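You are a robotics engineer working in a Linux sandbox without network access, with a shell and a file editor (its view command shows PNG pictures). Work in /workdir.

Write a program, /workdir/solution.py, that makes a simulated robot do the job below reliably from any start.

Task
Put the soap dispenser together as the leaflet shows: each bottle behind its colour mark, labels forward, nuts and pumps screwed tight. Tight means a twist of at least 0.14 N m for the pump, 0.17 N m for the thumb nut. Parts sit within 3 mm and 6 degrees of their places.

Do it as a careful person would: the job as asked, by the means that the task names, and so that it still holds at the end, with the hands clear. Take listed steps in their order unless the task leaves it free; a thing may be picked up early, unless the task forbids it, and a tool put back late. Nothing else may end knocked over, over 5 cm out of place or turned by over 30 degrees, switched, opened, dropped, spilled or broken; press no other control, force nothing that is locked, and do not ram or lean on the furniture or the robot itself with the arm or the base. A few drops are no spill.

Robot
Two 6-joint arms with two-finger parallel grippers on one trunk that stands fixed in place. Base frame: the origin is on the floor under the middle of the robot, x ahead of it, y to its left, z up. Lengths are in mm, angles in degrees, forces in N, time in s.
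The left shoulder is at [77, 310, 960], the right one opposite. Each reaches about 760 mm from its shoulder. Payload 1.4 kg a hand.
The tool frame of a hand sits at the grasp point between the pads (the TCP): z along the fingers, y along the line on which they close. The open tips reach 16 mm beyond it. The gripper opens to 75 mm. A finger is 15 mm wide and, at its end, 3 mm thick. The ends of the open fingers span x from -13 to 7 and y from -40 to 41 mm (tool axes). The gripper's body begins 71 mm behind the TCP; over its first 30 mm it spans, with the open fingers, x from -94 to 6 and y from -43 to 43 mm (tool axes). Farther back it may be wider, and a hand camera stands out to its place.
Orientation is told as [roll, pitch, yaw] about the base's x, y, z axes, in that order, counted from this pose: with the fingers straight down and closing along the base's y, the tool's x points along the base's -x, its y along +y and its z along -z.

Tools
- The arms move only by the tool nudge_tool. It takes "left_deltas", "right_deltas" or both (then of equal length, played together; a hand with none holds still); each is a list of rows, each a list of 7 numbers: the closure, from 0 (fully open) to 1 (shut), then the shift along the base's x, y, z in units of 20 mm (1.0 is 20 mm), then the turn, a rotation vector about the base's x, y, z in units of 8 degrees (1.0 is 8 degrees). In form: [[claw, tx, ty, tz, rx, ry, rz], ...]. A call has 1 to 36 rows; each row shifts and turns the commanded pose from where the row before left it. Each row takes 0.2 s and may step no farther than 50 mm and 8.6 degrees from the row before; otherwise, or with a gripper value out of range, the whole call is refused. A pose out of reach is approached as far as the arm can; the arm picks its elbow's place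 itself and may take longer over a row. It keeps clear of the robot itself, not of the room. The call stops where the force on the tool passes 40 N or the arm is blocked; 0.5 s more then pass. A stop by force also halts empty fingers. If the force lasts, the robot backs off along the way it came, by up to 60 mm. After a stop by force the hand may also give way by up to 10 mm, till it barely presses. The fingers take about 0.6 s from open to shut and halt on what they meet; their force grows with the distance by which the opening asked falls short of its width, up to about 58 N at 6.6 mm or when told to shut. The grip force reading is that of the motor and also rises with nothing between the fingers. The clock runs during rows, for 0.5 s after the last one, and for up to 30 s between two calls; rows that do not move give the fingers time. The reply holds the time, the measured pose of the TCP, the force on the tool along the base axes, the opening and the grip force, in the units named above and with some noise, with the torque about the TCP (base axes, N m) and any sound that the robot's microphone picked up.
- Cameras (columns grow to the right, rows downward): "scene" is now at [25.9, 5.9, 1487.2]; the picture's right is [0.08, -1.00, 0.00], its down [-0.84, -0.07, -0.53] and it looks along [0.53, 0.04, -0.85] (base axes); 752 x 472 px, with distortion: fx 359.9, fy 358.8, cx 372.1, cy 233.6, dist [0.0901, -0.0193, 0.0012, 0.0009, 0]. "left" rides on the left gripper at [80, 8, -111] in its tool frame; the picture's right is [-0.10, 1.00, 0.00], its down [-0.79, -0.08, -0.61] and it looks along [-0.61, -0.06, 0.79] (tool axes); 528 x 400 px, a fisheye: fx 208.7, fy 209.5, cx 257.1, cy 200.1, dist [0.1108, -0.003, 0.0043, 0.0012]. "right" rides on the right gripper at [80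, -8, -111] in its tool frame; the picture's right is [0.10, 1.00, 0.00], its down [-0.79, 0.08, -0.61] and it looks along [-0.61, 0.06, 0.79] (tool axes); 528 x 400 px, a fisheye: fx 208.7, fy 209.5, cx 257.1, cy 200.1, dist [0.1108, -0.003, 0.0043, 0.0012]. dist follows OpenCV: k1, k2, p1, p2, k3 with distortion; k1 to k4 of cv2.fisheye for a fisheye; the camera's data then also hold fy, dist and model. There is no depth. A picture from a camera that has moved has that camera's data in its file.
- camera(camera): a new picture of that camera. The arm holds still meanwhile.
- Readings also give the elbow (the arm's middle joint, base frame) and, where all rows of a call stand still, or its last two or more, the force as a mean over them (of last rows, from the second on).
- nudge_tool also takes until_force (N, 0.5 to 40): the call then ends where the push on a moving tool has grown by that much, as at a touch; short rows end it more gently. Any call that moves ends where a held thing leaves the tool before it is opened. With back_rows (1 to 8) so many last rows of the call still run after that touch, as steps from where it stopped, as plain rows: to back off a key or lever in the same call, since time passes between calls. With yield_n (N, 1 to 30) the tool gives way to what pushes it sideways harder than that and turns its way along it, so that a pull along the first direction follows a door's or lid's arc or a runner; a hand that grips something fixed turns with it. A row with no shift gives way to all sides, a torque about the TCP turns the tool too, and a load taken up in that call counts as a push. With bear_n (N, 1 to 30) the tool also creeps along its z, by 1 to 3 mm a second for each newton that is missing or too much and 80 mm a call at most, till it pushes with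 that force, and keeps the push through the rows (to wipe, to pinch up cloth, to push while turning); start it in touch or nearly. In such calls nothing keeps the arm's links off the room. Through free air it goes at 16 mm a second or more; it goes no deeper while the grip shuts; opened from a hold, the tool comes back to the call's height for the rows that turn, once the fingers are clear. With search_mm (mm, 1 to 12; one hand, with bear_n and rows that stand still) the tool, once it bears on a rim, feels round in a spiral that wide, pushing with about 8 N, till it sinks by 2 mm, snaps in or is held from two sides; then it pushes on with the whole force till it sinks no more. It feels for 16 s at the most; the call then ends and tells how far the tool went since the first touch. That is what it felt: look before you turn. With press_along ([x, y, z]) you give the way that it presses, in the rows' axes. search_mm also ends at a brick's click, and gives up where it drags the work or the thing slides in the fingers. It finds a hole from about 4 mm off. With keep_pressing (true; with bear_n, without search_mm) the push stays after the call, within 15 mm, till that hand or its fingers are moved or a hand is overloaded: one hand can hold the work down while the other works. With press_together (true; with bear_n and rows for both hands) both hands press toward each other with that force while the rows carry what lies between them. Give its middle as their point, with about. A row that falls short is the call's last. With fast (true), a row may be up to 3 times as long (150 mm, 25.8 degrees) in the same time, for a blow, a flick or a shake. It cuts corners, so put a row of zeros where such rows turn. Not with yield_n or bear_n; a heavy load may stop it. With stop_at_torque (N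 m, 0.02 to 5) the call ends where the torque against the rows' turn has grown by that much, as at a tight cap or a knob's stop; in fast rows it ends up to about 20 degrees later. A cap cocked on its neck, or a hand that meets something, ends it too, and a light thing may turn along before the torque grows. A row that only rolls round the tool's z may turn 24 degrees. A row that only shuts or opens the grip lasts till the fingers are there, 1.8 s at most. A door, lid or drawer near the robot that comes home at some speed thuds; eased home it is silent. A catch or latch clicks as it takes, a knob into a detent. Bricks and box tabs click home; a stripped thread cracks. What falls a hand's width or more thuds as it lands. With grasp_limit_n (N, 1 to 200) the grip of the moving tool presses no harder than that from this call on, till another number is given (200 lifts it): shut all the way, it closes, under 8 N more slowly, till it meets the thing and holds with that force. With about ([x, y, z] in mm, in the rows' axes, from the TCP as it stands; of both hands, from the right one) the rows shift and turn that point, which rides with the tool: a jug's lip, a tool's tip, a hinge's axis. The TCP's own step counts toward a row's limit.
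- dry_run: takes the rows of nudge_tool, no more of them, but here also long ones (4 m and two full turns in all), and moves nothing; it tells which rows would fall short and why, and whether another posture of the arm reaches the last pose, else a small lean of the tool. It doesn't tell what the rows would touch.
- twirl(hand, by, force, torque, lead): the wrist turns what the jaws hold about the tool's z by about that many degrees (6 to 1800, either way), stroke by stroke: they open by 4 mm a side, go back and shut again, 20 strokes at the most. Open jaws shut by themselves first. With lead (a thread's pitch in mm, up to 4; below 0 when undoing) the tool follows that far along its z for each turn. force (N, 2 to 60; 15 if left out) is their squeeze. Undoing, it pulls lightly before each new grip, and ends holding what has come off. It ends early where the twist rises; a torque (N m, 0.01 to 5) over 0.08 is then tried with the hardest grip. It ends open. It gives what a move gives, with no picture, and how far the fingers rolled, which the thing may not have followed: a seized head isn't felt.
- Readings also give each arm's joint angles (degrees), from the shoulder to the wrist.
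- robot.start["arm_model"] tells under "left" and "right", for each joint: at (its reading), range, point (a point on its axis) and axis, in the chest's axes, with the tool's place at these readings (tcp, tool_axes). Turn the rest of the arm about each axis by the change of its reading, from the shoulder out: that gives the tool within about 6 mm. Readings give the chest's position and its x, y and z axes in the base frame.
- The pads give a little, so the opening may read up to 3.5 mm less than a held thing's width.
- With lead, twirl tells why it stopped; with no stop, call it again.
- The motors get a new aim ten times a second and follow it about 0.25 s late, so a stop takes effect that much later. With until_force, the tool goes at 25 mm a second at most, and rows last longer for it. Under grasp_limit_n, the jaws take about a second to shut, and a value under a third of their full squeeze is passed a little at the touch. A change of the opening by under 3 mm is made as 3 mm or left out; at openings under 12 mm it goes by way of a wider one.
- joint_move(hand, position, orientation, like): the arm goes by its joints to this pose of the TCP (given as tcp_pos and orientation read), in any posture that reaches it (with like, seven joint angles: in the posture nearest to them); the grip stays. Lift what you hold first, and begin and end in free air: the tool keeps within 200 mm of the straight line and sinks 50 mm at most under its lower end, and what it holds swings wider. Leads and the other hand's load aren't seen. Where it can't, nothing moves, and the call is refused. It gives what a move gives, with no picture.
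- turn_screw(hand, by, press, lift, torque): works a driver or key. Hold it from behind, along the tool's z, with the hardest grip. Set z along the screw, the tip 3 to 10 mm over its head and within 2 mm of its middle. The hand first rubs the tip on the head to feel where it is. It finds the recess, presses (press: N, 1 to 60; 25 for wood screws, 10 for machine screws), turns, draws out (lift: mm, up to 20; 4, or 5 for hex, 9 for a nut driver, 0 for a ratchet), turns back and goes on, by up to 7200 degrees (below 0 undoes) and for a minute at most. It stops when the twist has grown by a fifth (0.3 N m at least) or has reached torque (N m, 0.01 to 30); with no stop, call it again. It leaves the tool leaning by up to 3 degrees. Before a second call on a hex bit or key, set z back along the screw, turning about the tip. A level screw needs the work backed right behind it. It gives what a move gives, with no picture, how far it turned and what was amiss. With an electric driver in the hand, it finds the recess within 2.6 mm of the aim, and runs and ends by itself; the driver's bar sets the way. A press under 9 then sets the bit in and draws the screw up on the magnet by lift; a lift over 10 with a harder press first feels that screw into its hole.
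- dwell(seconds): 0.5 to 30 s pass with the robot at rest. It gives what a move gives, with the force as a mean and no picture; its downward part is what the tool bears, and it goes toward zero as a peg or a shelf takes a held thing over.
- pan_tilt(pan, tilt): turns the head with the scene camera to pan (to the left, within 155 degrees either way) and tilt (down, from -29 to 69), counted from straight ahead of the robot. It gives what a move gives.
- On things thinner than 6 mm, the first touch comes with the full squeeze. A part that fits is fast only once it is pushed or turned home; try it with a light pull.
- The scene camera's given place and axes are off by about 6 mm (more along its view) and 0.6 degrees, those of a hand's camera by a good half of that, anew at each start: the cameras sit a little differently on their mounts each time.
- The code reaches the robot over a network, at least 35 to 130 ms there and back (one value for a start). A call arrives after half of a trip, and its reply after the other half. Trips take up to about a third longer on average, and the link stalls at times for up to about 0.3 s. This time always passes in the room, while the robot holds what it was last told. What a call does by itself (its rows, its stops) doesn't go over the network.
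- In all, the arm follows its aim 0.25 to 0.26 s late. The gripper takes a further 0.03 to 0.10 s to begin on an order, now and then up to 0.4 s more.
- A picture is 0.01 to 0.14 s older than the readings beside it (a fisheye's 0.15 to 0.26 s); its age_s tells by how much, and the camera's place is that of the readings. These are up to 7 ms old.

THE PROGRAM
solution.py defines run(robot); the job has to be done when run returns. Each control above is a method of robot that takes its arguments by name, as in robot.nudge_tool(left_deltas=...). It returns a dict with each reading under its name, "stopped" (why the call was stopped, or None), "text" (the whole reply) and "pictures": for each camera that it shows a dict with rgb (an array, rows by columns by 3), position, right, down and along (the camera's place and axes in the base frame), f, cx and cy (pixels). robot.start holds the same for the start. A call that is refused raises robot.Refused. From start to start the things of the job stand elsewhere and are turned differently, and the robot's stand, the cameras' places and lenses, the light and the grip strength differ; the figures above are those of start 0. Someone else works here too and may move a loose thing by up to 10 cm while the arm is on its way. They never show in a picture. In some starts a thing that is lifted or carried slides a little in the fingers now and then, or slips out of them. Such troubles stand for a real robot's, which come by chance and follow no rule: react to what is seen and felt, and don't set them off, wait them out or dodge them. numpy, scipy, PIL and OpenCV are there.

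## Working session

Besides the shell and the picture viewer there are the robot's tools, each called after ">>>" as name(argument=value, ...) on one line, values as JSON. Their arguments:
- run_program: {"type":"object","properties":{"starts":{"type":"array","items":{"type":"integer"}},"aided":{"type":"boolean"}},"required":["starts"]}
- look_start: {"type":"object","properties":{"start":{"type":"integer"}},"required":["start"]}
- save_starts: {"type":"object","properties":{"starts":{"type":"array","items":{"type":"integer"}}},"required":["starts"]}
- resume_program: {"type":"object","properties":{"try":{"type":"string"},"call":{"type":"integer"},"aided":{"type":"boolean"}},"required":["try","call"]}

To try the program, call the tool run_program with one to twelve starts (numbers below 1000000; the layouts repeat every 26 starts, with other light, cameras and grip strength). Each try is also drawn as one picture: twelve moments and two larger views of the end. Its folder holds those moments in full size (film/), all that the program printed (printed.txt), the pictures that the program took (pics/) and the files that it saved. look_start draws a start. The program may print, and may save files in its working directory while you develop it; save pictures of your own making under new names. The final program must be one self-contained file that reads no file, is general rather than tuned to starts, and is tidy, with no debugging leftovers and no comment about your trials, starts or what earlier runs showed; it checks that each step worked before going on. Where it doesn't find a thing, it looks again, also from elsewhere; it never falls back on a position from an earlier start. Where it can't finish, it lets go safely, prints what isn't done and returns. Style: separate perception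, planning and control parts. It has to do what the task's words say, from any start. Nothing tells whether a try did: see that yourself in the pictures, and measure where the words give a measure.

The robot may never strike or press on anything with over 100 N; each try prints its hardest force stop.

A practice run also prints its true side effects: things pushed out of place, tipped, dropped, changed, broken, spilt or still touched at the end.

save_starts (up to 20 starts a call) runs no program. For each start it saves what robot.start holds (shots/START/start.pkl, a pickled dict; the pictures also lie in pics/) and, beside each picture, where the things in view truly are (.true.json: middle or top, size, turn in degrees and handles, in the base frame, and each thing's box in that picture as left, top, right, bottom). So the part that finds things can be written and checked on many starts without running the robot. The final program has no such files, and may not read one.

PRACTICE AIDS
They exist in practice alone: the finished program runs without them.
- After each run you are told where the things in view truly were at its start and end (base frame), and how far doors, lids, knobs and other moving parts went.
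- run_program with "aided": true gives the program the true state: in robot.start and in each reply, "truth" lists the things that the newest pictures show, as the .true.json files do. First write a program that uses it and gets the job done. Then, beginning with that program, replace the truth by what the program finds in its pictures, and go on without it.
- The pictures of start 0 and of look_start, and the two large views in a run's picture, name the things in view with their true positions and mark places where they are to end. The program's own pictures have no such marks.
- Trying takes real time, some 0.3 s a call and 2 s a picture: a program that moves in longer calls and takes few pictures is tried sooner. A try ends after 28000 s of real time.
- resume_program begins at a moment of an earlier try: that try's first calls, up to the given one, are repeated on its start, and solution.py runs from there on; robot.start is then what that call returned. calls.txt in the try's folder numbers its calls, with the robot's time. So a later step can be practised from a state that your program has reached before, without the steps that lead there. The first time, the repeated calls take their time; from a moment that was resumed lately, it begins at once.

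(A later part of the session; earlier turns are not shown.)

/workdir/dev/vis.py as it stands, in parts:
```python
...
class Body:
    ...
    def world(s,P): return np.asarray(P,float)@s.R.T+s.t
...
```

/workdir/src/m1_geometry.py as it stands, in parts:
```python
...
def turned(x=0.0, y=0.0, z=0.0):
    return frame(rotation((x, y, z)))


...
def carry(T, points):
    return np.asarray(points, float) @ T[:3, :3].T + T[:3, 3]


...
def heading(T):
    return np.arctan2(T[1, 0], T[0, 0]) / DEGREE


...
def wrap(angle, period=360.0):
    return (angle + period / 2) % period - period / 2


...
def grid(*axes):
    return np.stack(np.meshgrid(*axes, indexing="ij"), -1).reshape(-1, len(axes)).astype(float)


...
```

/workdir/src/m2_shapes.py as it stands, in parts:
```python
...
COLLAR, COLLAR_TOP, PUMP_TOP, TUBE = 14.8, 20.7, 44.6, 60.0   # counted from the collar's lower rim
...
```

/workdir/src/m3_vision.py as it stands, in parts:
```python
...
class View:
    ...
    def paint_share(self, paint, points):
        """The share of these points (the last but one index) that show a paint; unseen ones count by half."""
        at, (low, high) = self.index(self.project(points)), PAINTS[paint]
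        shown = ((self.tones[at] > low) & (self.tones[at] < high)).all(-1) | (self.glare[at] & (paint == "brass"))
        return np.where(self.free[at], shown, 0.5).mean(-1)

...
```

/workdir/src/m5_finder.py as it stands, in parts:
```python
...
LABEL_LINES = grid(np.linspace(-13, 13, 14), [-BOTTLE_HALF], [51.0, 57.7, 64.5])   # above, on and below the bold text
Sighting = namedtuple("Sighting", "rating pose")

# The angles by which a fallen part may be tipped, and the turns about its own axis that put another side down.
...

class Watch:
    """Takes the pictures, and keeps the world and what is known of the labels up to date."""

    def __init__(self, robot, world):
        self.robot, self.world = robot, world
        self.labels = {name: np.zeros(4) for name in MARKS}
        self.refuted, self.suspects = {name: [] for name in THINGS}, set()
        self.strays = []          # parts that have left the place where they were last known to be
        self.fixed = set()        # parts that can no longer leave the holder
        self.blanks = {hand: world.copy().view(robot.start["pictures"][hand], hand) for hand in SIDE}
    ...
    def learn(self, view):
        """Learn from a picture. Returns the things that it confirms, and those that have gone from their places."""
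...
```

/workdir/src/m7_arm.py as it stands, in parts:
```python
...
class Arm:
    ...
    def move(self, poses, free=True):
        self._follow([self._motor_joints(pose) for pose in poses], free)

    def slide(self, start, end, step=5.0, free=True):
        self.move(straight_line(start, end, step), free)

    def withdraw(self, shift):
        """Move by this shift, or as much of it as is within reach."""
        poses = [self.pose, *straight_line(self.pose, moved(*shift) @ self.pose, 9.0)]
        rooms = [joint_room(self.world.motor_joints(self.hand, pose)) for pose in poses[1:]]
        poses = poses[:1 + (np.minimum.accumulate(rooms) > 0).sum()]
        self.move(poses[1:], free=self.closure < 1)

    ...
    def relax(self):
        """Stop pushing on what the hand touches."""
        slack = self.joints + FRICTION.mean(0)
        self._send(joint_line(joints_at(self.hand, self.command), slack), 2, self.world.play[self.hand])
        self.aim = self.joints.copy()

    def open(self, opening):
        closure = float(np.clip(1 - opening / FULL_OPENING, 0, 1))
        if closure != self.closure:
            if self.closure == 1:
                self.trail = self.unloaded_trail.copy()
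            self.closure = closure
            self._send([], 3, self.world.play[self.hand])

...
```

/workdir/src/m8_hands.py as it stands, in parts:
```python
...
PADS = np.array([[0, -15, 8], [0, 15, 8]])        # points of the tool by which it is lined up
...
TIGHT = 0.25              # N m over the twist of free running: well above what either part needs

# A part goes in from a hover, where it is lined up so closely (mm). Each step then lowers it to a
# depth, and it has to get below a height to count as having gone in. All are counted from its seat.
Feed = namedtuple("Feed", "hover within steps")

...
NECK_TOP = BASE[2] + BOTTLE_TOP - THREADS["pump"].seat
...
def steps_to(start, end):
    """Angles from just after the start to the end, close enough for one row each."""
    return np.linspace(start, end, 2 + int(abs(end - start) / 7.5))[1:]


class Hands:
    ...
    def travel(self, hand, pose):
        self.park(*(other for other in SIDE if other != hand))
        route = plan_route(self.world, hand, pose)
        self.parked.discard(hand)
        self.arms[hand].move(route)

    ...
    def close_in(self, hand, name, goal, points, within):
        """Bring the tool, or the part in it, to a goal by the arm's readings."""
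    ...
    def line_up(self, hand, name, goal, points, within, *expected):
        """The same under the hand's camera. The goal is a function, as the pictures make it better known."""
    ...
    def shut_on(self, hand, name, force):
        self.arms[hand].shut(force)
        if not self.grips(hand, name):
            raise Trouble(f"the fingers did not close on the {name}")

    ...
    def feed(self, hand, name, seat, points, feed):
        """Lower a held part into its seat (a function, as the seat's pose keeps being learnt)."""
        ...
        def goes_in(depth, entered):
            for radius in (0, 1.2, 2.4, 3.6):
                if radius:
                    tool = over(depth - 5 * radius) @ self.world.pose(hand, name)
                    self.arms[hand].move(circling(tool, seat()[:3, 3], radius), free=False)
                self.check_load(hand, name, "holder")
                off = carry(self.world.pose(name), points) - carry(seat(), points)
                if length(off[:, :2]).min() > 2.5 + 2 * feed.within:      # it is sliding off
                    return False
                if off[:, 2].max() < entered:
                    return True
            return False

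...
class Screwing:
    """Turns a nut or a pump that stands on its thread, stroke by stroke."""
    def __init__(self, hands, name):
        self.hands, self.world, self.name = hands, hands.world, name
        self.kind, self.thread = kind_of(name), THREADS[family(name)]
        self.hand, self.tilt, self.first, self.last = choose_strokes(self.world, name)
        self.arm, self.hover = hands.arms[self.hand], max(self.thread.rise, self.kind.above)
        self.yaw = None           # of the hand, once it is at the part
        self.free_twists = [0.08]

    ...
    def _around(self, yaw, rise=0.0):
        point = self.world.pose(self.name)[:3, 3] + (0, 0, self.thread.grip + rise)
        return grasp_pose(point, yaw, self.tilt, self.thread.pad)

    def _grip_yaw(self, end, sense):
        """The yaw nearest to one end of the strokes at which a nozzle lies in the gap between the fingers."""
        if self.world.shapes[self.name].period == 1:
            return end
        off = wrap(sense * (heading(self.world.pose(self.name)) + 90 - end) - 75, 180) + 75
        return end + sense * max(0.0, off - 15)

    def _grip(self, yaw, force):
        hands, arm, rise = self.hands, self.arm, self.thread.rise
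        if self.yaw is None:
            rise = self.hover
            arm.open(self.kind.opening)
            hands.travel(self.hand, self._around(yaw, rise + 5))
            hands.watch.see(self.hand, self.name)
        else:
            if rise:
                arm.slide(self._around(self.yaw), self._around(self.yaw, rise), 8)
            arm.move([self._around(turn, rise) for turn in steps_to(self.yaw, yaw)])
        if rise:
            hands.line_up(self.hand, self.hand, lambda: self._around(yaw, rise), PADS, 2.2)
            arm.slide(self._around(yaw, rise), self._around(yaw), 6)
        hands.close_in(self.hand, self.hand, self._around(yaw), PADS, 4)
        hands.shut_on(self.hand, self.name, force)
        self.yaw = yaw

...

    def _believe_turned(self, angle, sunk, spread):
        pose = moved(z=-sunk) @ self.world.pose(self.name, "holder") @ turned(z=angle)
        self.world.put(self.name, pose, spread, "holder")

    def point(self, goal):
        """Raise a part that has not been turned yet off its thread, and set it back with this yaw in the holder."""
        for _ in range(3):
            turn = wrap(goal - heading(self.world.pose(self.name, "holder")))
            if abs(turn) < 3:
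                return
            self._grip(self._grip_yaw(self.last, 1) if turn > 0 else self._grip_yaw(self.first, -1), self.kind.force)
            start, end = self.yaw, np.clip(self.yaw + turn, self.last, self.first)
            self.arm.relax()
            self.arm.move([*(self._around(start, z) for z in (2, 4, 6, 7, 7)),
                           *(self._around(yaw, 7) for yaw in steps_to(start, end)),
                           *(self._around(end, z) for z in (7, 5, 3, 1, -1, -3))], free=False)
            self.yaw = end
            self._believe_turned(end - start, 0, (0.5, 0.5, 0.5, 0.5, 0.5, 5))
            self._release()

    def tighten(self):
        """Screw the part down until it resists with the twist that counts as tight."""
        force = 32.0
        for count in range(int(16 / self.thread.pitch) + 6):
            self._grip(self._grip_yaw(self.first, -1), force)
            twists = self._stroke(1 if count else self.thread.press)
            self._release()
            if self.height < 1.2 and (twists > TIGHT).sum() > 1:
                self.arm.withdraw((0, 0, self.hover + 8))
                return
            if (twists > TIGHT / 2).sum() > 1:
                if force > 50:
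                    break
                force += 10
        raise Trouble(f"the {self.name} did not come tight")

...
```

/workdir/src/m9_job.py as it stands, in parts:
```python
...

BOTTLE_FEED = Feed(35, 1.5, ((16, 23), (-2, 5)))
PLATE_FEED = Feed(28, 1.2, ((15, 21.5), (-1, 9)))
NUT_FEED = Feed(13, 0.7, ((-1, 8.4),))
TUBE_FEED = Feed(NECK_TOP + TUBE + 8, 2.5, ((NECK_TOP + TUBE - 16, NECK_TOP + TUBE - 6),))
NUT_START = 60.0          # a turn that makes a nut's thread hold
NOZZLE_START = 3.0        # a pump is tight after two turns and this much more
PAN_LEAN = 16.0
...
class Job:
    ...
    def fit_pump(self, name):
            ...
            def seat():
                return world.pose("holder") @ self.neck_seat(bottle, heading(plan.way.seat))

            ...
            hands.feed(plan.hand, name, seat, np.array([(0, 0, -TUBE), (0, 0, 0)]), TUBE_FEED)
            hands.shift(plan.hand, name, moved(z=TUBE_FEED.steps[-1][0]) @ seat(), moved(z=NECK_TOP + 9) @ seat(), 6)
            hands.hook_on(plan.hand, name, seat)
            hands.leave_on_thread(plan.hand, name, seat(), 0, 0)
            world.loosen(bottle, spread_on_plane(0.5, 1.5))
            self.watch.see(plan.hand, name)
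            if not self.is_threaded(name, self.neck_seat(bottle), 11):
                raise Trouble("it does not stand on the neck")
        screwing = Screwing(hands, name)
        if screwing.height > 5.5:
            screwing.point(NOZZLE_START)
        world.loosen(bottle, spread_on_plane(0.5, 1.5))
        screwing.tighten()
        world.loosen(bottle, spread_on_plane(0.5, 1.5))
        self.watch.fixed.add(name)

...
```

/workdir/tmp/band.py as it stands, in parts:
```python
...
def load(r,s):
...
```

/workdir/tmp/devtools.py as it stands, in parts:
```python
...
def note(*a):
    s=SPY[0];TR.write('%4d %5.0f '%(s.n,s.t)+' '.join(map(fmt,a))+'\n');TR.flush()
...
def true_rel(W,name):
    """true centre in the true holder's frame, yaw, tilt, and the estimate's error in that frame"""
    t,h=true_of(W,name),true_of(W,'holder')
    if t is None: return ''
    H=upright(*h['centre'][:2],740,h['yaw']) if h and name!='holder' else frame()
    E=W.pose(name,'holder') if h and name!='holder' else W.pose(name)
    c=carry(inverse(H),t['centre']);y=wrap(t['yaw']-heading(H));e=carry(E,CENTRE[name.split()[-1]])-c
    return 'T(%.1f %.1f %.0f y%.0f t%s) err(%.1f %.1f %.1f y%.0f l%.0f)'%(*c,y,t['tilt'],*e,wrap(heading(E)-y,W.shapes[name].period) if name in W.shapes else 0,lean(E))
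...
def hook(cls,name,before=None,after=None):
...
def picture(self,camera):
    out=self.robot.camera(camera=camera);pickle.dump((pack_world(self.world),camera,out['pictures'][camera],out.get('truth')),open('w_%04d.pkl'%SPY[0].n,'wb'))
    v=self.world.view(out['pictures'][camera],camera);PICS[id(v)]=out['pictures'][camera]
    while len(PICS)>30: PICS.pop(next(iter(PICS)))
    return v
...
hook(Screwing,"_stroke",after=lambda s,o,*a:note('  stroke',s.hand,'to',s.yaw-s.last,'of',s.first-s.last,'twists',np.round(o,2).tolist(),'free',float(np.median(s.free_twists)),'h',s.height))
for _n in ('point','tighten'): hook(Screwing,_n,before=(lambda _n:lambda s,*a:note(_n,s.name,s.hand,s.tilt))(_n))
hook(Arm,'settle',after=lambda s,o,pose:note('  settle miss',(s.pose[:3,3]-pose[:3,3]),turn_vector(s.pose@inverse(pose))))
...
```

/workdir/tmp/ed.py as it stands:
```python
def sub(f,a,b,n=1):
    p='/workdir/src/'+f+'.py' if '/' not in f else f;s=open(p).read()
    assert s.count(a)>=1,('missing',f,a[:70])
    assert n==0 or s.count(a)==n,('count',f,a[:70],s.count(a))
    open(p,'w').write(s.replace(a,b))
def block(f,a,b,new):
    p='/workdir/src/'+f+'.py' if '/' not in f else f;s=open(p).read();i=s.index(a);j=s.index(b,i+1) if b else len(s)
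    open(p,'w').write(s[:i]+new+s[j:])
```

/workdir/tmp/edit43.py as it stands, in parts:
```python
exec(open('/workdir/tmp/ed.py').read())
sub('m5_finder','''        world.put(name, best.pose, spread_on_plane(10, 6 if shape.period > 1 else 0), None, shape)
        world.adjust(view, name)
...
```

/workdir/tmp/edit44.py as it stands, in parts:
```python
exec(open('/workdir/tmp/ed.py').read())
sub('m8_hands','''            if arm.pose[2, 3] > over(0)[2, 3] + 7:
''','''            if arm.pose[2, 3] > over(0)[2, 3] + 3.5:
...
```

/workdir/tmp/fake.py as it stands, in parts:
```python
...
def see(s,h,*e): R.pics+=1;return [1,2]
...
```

```bash
cd /workdir; cat > tmp/nz4.py <<'E'
import pickle,numpy as np,cv2
from scipy.ndimage import gaussian_filter1d
rows=pickle.load(open('/workdir/tmp/nz3.pkl','rb'));w=lambda a:(a+180)%360-180
rows.sort(key=lambda r:r[4]);Y=np.arange(0,360,2)
im=[]
for d,n,true,est,off,sc in rows:
    s=np.roll(sc,-int(round(true/2))+90);im.append(s)
    g=gaussian_filter1d(sc,3,mode='wrap');near=abs(w(Y-true))<20;e=w(Y[np.where(near,g,-1).argmax()]-true)
    if 25<abs(off)<165: print('%4.0f:%3.0f/%3.0f/%.2f'%(off,e,w(est-true),g[near].max()),end=' ')
im=np.repeat(np.repeat((np.array(im)*255).astype(np.uint8),4,0),4,1);im=cv2.cvtColor(im,8);im[:,360:362]=(0,0,255)
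for i in range(0,len(rows),8): cv2.putText(im,'%d'%rows[i][4],(0,4*i+8),0,.4,(0,255,0))
cv2.imwrite('/workdir/tmp/a.png',im)
E
python3 tmp/nz4.py
```

```text
-165:  0/  2/0.86 -165:  1/  3/0.86 -164:  0/  4/0.84 -164: -1/  2/0.86 -164:  0/  3/0.86 -113: 11/ 58/0.87 -112:  9/ 60/0.88  -73:-19/ 95/1.00  -71: -3/ 99/0.96  -47: -1/123/0.97  -30:-18/-11/1.00   28: 18/  3/1.00  134: -1/124/0.92  157: -2/ -3/0.83  157:  1/ -5/0.81  158: -3/ -1/0.93  158:  2/ -2/0.58  158: -3/ -0/0.91  158:  0/ -2/0.85  158: -2/ -3/0.92  158:  7/ -2/0.70  158: -3/ -0/0.88  158: -1/ -4/0.83  158: -2/ -2/0.85  159: -1/-33/0.90  159:  0/ -0/0.86  159:  7/ -1/0.30  159:  5/ -1/0.51  159:-19/ -4/1.00  160:  7/ -2/0.66  160:  0/ -1/0.91  160: -1/ -1/0.91  160: -1/ -1/0.90  160:  0/ -1/0.84  160: 12/ -1/0.59  160:  9/ -2/0.28  160:-19/ -5/1.00  160:  0/ -1/0.86  160: -3/ -1/0.86  160:  0/ -1/0.95  161:  6/ -0/0.44  161:  5/  0/0.55  161: -2/ -0/0.95  161:  6/  1/0.16  161:  6/ -0/0.22  161: -1/ -2/0.82  161:  6/ -0/0.53  161:  7/  1/0.52  162: -1/  1/0.86  162:  0/ -1/0.85  162:  0/  0/0.93  162:  2/  1/0.96  162:  0/  1/0.93  162:  0/ -0/0.84  164: -2/  2/0.87  164: -1/  1/0.88  164:  1/  4/0.88  164: -2/  2/0.85  165: -1/  4/0.90 
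```

View /workdir/tmp/a.png

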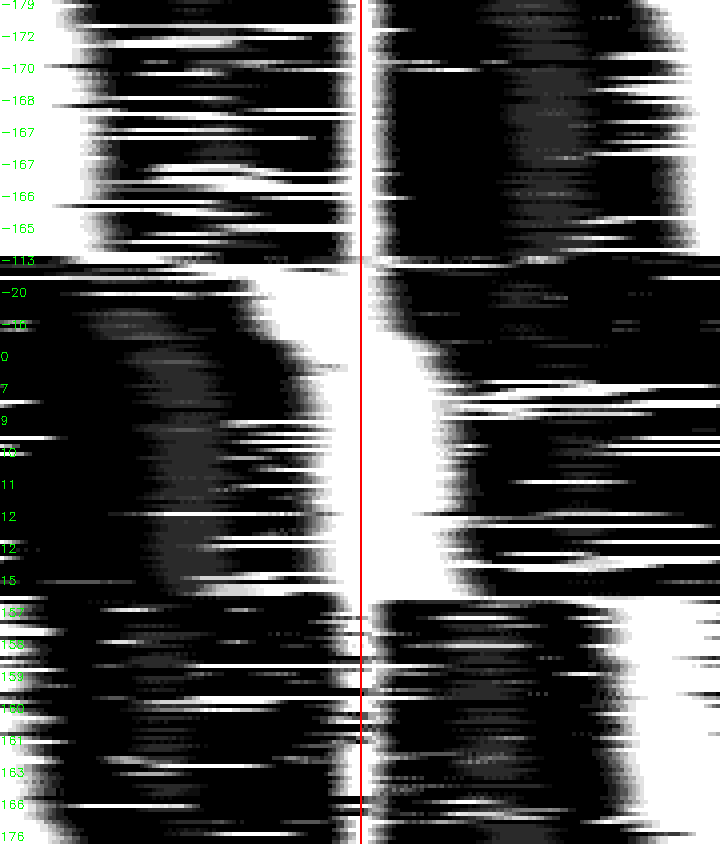

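```bash
cd /workdir; rm -rf tmp/src_old7; cp -r src tmp/src_old7; cat > tmp/edit1.py <<'E'
exec(open('/workdir/tmp/ed.py').read())
sub('m5_finder','''Sighting = namedtuple("Sighting", "rating pose")
''','''NOZZLE_TIP, NOZZLE_YAWS = grid([-1.5, 0, 1.5], [-23.5, -21, -18.5], [40.5]), np.arange(360)
Sighting = namedtuple("Sighting", "rating pose")
''')
sub('m5_finder','''class Watch:
''','''def nozzle_evidence(world, view, name):
    """For each yaw in the holder, how much of a pump's nozzle would then lie on black in this picture."""
    pose = world.pose(name) @ turned(z=-heading(world.pose(name, "holder")))
    return view.paint_share("black", np.array([carry(pose @ turned(z=yaw), NOZZLE_TIP) for yaw in NOZZLE_YAWS]))


def nozzle_yaw(evidence, believed):
    """The yaw with the most evidence round it. Those near the believed one count for more."""
    near = np.exp(-(wrap(NOZZLE_YAWS[:, None] - NOZZLE_YAWS) / 8) ** 2)
    return NOZZLE_YAWS[np.argmax(near @ evidence / near.sum(1) + 0.13 * (abs(wrap(NOZZLE_YAWS - believed)) < 20))]


class Watch:
''')
sub('m8_hands','''# A part goes in from a hover, where it is lined up so closely (mm). Each step then lowers it to a
# depth, and it has to get below a height to count as having gone in. All are counted from its seat.
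Feed = namedtuple("Feed", "hover within steps")''','''# A part goes in from a hover, where it is lined up so closely (mm). Each step then lowers it to a depth. To count as
# having gone in, it has to get below a height without sliding too far astray. All are counted from its seat.
Feed = namedtuple("Feed", "hover within astray steps")''')
sub('m8_hands','''> 2.5 + 2 * feed.within:      # it is sliding off
''','''> feed.astray:
''')
sub('m9_job','''BOTTLE_FEED = Feed(35, 1.5, ((16, 23), (-2, 5)))
PLATE_FEED = Feed(28, 1.2, ((15, 21.5), (-1, 9)))
NUT_FEED = Feed(13, 0.7, ((-1, 8.4),))
TUBE_FEED = Feed(NECK_TOP + TUBE + 8, 2.5, ((NECK_TOP + TUBE - 16, NECK_TOP + TUBE - 6),))''','''BOTTLE_FEED = Feed(35, 1.5, 15, ((16, 23), (-2, 5)))
PLATE_FEED = Feed(28, 1.2, 7, ((15, 21.5), (-1, 9)))
NUT_FEED = Feed(13, 0.7, 3.9, ((-1, 8.4),))
TUBE_FEED = Feed(NECK_TOP + TUBE + 8, 2.5, 7.5, ((NECK_TOP + TUBE - 16, NECK_TOP + TUBE - 6),))''')
sub('m9_job','NOZZLE_START = 3.0        #','NOZZLE_START = 18.0       #')
sub('m9_job','''        screwing = Screwing(hands, name)
        if screwing.height''','''        screwing = Screwing(hands, name)
        screwing.find_nozzle()
        if screwing.height''')
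block('m8_hands','''        self.arm, self.hover = hands.arms[self.hand]''','''        self.free_twists = [0.08]''','''        self.arm, self.hover = hands.arms[self.hand], max(self.thread.rise, self.kind.above)
        self.yaw, self.rise = None, self.hover        # of the open hand over the part, once it is there
''')
block('m8_hands','''    def _grip(self, yaw, force):''','''    def _believe_turned''','''    def _swing_to(self, yaw):
        if self.yaw is None:
            self.arm.open(self.kind.opening)
            self.hands.travel(self.hand, self._around(yaw, self.rise + 5))
            self.hands.watch.see(self.hand, self.name)
        else:
            self.arm.move([self._around(turn, self.rise) for turn in steps_to(self.yaw, yaw)])
        self.yaw = yaw

    def _grip(self, sense, force):
        """Grip the part for a stroke in this sense: 1 is anticlockwise."""
        hands, yaw = self.hands, self._grip_yaw(sense)
        self._swing_to(yaw)
        if self.rise:
            hands.line_up(self.hand, self.hand, lambda: self._around(yaw, self.rise), PADS, 2.2)
            self.arm.slide(self._around(yaw, self.rise), self._around(yaw), 6)
        hands.close_in(self.hand, self.hand, self._around(yaw), PADS, 4)
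        hands.shut_on(self.hand, self.name, force)

    def _release(self):
        self.arm.relax()
        self.arm.open(self.kind.opening)
        self.hands.watch.see(self.hand)
        self.rise = self.thread.rise
        if self.rise:
            self.arm.slide(self._around(self.yaw), self._around(self.yaw, self.rise), 8)

''')
sub('m8_hands','''    def _grip_yaw(self, end, sense):
        """The yaw nearest to one end of the strokes at which a nozzle lies in the gap between the fingers."""
''','''    def _grip_yaw(self, sense):
        """The earliest yaw of a stroke at which a nozzle lies in the gap between the fingers."""
        end = self.last if sense > 0 else self.first
''')
block('m8_hands','''    def point(self, goal):''','''    def tighten(self):''','''    def find_nozzle(self):
        """Look at a pump from three sides, as its black nozzle does not show against its own collar."""
        watch, evidence = self.hands.watch, []
        for yaw in np.linspace(self.last + 35, self.first - 35, 3):
            self._swing_to(yaw)
            view = watch.picture(self.hand)
            watch.learn(view)
            evidence.append(nozzle_evidence(self.world, view, self.name))
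        believed = heading(self.world.pose(self.name, "holder"))
        self._believe_turned(nozzle_yaw(np.mean(evidence, 0), believed) - believed, 0, (0.5, 0.5, 0.5, 0.5, 0.5, 1.5))

    def point(self, goal):
        """Turn a pump that stands at the start of its thread to this yaw in the holder, if it lets itself be turned.

        It is screwed in a little first. Unscrewed from there, it leaves the thread and turns freely anticlockwise.
        """
        turn = (goal - heading(self.world.pose(self.name, "holder")) - 5) % 360 + 5
        turn -= self._turn(-40, self.thread.press)
        while turn > 1:
            went = self._turn(turn, 2)
            if not went:
                self.find_nozzle()
                return
            turn -= went

    def _turn(self, angle, press):
        """Turn by this angle, aiming so much too low, as far as one stroke goes freely. Returns how far that was."""
        self._grip(np.sign(angle), self.kind.force)
        start, went = self.yaw, 0.0
        yaws = steps_to(start, np.clip(start + angle, self.last, self.first))
        for chunk in np.array_split(yaws, 1 + (len(yaws) - 1) // 3):
            self.arm.move([self._around(yaw, -press) for yaw in chunk], free=False)
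            self.yaw = chunk[-1]
            if abs(self.arm.twist) > TIGHT:
                break
            went = self.yaw - start
        self._believe_turned(went, 0, (0.5, 0.5, 0.5, 0.5, 0.5, 2))
        self._release()
        return went

''')
sub('m8_hands','self._grip(self._grip_yaw(self.first, -1), force)','self._grip(-1, force)')
sub('m8_hands','self.arm.withdraw((0, 0, self.hover + 8))','self.arm.withdraw((0, 0, self.hover + 8 - self.rise))')
E
python3 tmp/edit1.py; sed -n '/^class Screwing/,$p' src/m8_hands.py | head -60; grep -n "def wrap" -A4 src/m1_geometry.py; cat mk.sh; cat tmp/x5.py; cat tmp/fake.py
```

```text
class Screwing:
    """Turns a nut or a pump that stands on its thread, stroke by stroke."""

    def __init__(self, hands, name):
        self.hands, self.world, self.name = hands, hands.world, name
        self.kind, self.thread = kind_of(name), THREADS[family(name)]
        self.hand, self.tilt, self.first, self.last = choose_strokes(self.world, name)
        self.arm, self.hover = hands.arms[self.hand], max(self.thread.rise, self.kind.above)
        self.yaw, self.rise = None, self.hover        # of the open hand over the part, once it is there
        self.free_twists = [0.08]

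    @property
    def height(self):
        """How far the part still is over its seat."""
        return self.world.pose(self.name, "holder")[2, 3] - self.thread.seat

    def _around(self, yaw, rise=0.0):
        point = self.world.pose(self.name)[:3, 3] + (0, 0, self.thread.grip + rise)
        return grasp_pose(point, yaw, self.tilt, self.thread.pad)

    def _grip_yaw(self, sense):
        """The earliest yaw of a stroke at which a nozzle lies in the gap between the fingers."""
        end = self.last if sense > 0 else self.first
        if self.world.shapes[self.name].period == 1:
            return end
        off = wrap(sense * (heading(self.world.pose(self.name)) + 90 - end) - 75, 180) + 75
        return end + sense * max(0.0, off - 15)

    def _swing_to(self, yaw):
        if self.yaw is None:
            self.arm.open(self.kind.opening)
            self.hands.travel(self.hand, self._around(yaw, self.rise + 5))
            self.hands.watch.see(self.hand, self.name)
        else:
            self.arm.move([self._around(turn, self.rise) for turn in steps_to(self.yaw, yaw)])
        self.yaw = yaw

    def _grip(self, sense, force):
        """Grip the part for a stroke in this sense: 1 is anticlockwise."""
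        hands, yaw = self.hands, self._grip_yaw(sense)
        self._swing_to(yaw)
        if self.rise:
            hands.line_up(self.hand, self.hand, lambda: self._around(yaw, self.rise), PADS, 2.2)
            self.arm.slide(self._around(yaw, self.rise), self._around(yaw), 6)
        hands.close_in(self.hand, self.hand, self._around(yaw), PADS, 4)
        hands.shut_on(self.hand, self.name, force)

    def _release(self):
        self.arm.relax()
        self.arm.open(self.kind.opening)
        self.hands.watch.see(self.hand)
        self.rise = self.thread.rise
        if self.rise:
            self.arm.slide(self._around(self.yaw), self._around(self.yaw, self.rise), 8)

    def _believe_turned(self, angle, sunk, spread):
        pose = moved(z=-sunk) @ self.world.pose(self.name, "holder") @ turned(z=angle)
        self.world.put(self.name, pose, spread, "holder")

    def find_nozzle(self):
86:def wrap(angle, period=360.0):
87-    return (angle + period / 2) % period - period / 2
88-
89-
90-def length(v):
#!/bin/bash
# mk.sh experiment.py : build an experimental solution.py
cd /workdir; cat src/m*.py tmp/devtools.py "$@" > solution.py
TRIES=5
exec(open('/workdir/tmp/lib.py').read())
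# planning-only harness: perfect arm, no vision
def truth_world(s):
    P=true_poses(truth(s));R={'pump 1':PUMPS[0],'pump 2':PUMPS[1],'pump 3':PUMPS[2],'nut 1':NUTS[0],'nut 2':NUTS[1]}
    return {R.get(k,k):T for k,T in P.items()}
class Fake:
    Refused=KeyError
    def __init__(s,n): s.start=pickle.load(open(f'/workdir/shots/{n}/start.pkl','rb'));s.t=0;s.pics=0
    def pan_tilt(s,**k): pass
LOG=[];R=None;CUR=[None]
def _send(self,commands,rest,play,**o):
    R.t+=.2*(len(commands)+rest)+.7
    self.reply=dict(self.reply);w=self.reply[self.hand+'_gripper_width']=J.hands.kinds[CUR[0]].width if self.closure==1 else 75*(1-self.closure)
    self.world.arm_moved(self.hand,self.aim.copy(),play,w)
    self.reply[self.hand+'_wrist_torque']=[0,0,.5 if CUR[0] and CUR[0].split()[-1] in THREADS and J.world.parent(CUR[0])=='holder' and J.world.pose(CUR[0],'holder')[2,3]-THREADS[CUR[0].split()[-1]].seat<.9 else .05]
    LOW[0]=min(LOW[0],joint_room(self.aim))
Arm._send=_send;Arm._restate_command=lambda s:0;LOW=[99]
_shut=Hands.shut_on
def shut_on(s,h,n,f): CUR[0]=n;_shut(s,h,n,f)
Hands.shut_on=shut_on
_st=Hands.leave_on_thread
def st(s,h,n,seat,d,a):
    _st(s,h,n,seat,d,a);T=s.world.pose(n,'holder');T[2,3]=THREADS[n.split()[-1]].seat+6.7;s.world.put(n,T,SEATED,'holder')
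Hands.leave_on_thread=st
_lg=Hands.let_go
def lg(s,h,n,p,T,sp=SEATED):
    if n in('plate','pan'): T=moved(z=-1)@T
    _lg(s,h,n,p,T,sp)
Hands.let_go=lg
def see(s,h,*e): R.pics+=1;return [1,2]
Watch.see=see
def survey(s):
    if not s.world.shapes:
        for k,T in P.items(): s.world.put(k,T,spread_on_plane(3,2),None,THINGS[k][0])
        for k in MARKS: s.labels[k]=np.array([5,-5,-5,-5.])
Watch.survey=survey;Watch.lose=lambda s,n:None
Job.check=lambda s:s.hands.park(*SIDE)
_cg=choose_grasp
def choose_grasp(W,n,ways,kinds,*a):
    t=time.time();p=_cg(W,n,ways,kinds,*a)
    if not p: LOG.append(n[:2]+n.split()[-1][:2]+':NONE');return p
    k=p.kind;PP=hand_points(k.opening);PP=PP[PP[:,2]<=-20];t2=[T@p.square for T in p.way.poses]
    LOG.append('%s:%s%s%d>%d[%d,%d%s|%d,%d]%s'%(n[:2]+n.split()[-1][:2],p.hand[0],'B' if k.width>47 else '',lean(W.pose(n)@p.grasp)+.5,lean(t2[-1])+.5,p.rating,comfort(W,p.hand,t2,hand_points(k.opening),W.solids(n)),' COST' if p.way.cost>30 else '',min(25,clearance(carry(W.pose(n)@p.grasp,PP),W.solids())),min(25,clearance(carry(t2[-1],PP),W.solids(n))),'%.0fs'%(time.time()-t) if time.time()-t>4 else ''));return p
_cs=choose_strokes
def choose_strokes(W,n):
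    p=_cs(W,n);LOG.append('(%s%d %d)'%(p.hand[0],p.tilt,p.first-p.last));return p
TRIES=1
for s in map(int,sys.argv[1:] if sys.argv[0].endswith('fake.py') else []):
    R=Fake(s);P=truth_world(s);J=Job(R);LOG.clear();LOW[0]=99;t=time.time();J.run()
    print(s,'sim %d pics %d cpu %d room %.1f'%(R.t,R.pics,time.time()-t,LOW[0]),*LOG,flush=True)
```

```bash
cd /workdir; sed -i 's/^Job.check=/Screwing.find_nozzle=lambda s:[s._swing_to(y) for y in np.linspace(s.last+35,s.first-35,3)]\nJob.check=/' tmp/fake.py; OMP_NUM_THREADS=1 python3 tmp/fake.py 102 106 2>&1 | cut -c1-420; python3 - <<'E'
import re
p='/workdir/tmp/devtools.py';s=open(p).read()
if '_turn' not in s:
    s=s.replace("for _n in ('point','tighten')","hook(Screwing,'_turn',after=lambda s,o,*a:note('  turn',a[0],'went',o))\nhook(Screwing,'find_nozzle',after=lambda s,o:note('  nozzle',true_rel(s.world,s.name)))\nfor _n in ('point','tighten')")
    open(p,'w').write(s)
E
./mk.sh tmp/x5.py; python3 -c "import ast;ast.parse(open('/workdir/solution.py').read())"
```

```text
The dispenser is put together.
102 sim 1757 pics 157 cpu 12 room 2.9 hoho:l0>0[0,0|19,25] grbo:l0>0[0,0|20,25] whbo:l16>16[-2,0|19,21] orbo:l40>40[-6,0|19,15] plpl:r15>15[-2,0|25,20] finu:r0>0[0,0|25,22] (r0 240) senu:r40>40[-6,0|25,18] (l0 240) fipu:r40>40[-6,0|14,25] (l10 230) sepu:r30>30[-5,0|13,25] (l10 230) thpu:r30>30[-5,0|13,25] (l10 230) papa:l20>23[-3,-15|24,4]
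The dispenser is put together.
106 sim 1814 pics 161 cpu 13 room 2.9 hoho:l0>0[0,0|19,25] grbo:l0>0[0,0|20,25] whbo:l16>16[-2,0|19,25] orbo:l16>16[-2,0|19,25] plpl:l15>15[-2,0|25,20] finu:l30>30[-4,0|23,25] (l0 240) senu:r0>0[0,0|20,24] (l0 240) fipu:l45>45[-8,0|13,18] (l10 230) sepu:r20>20[-4,0|13,19] (l10 230) thpu:r20>20[-4,0|13,22] (l10 230) papa:l0>16[0,-12|25,5]
```

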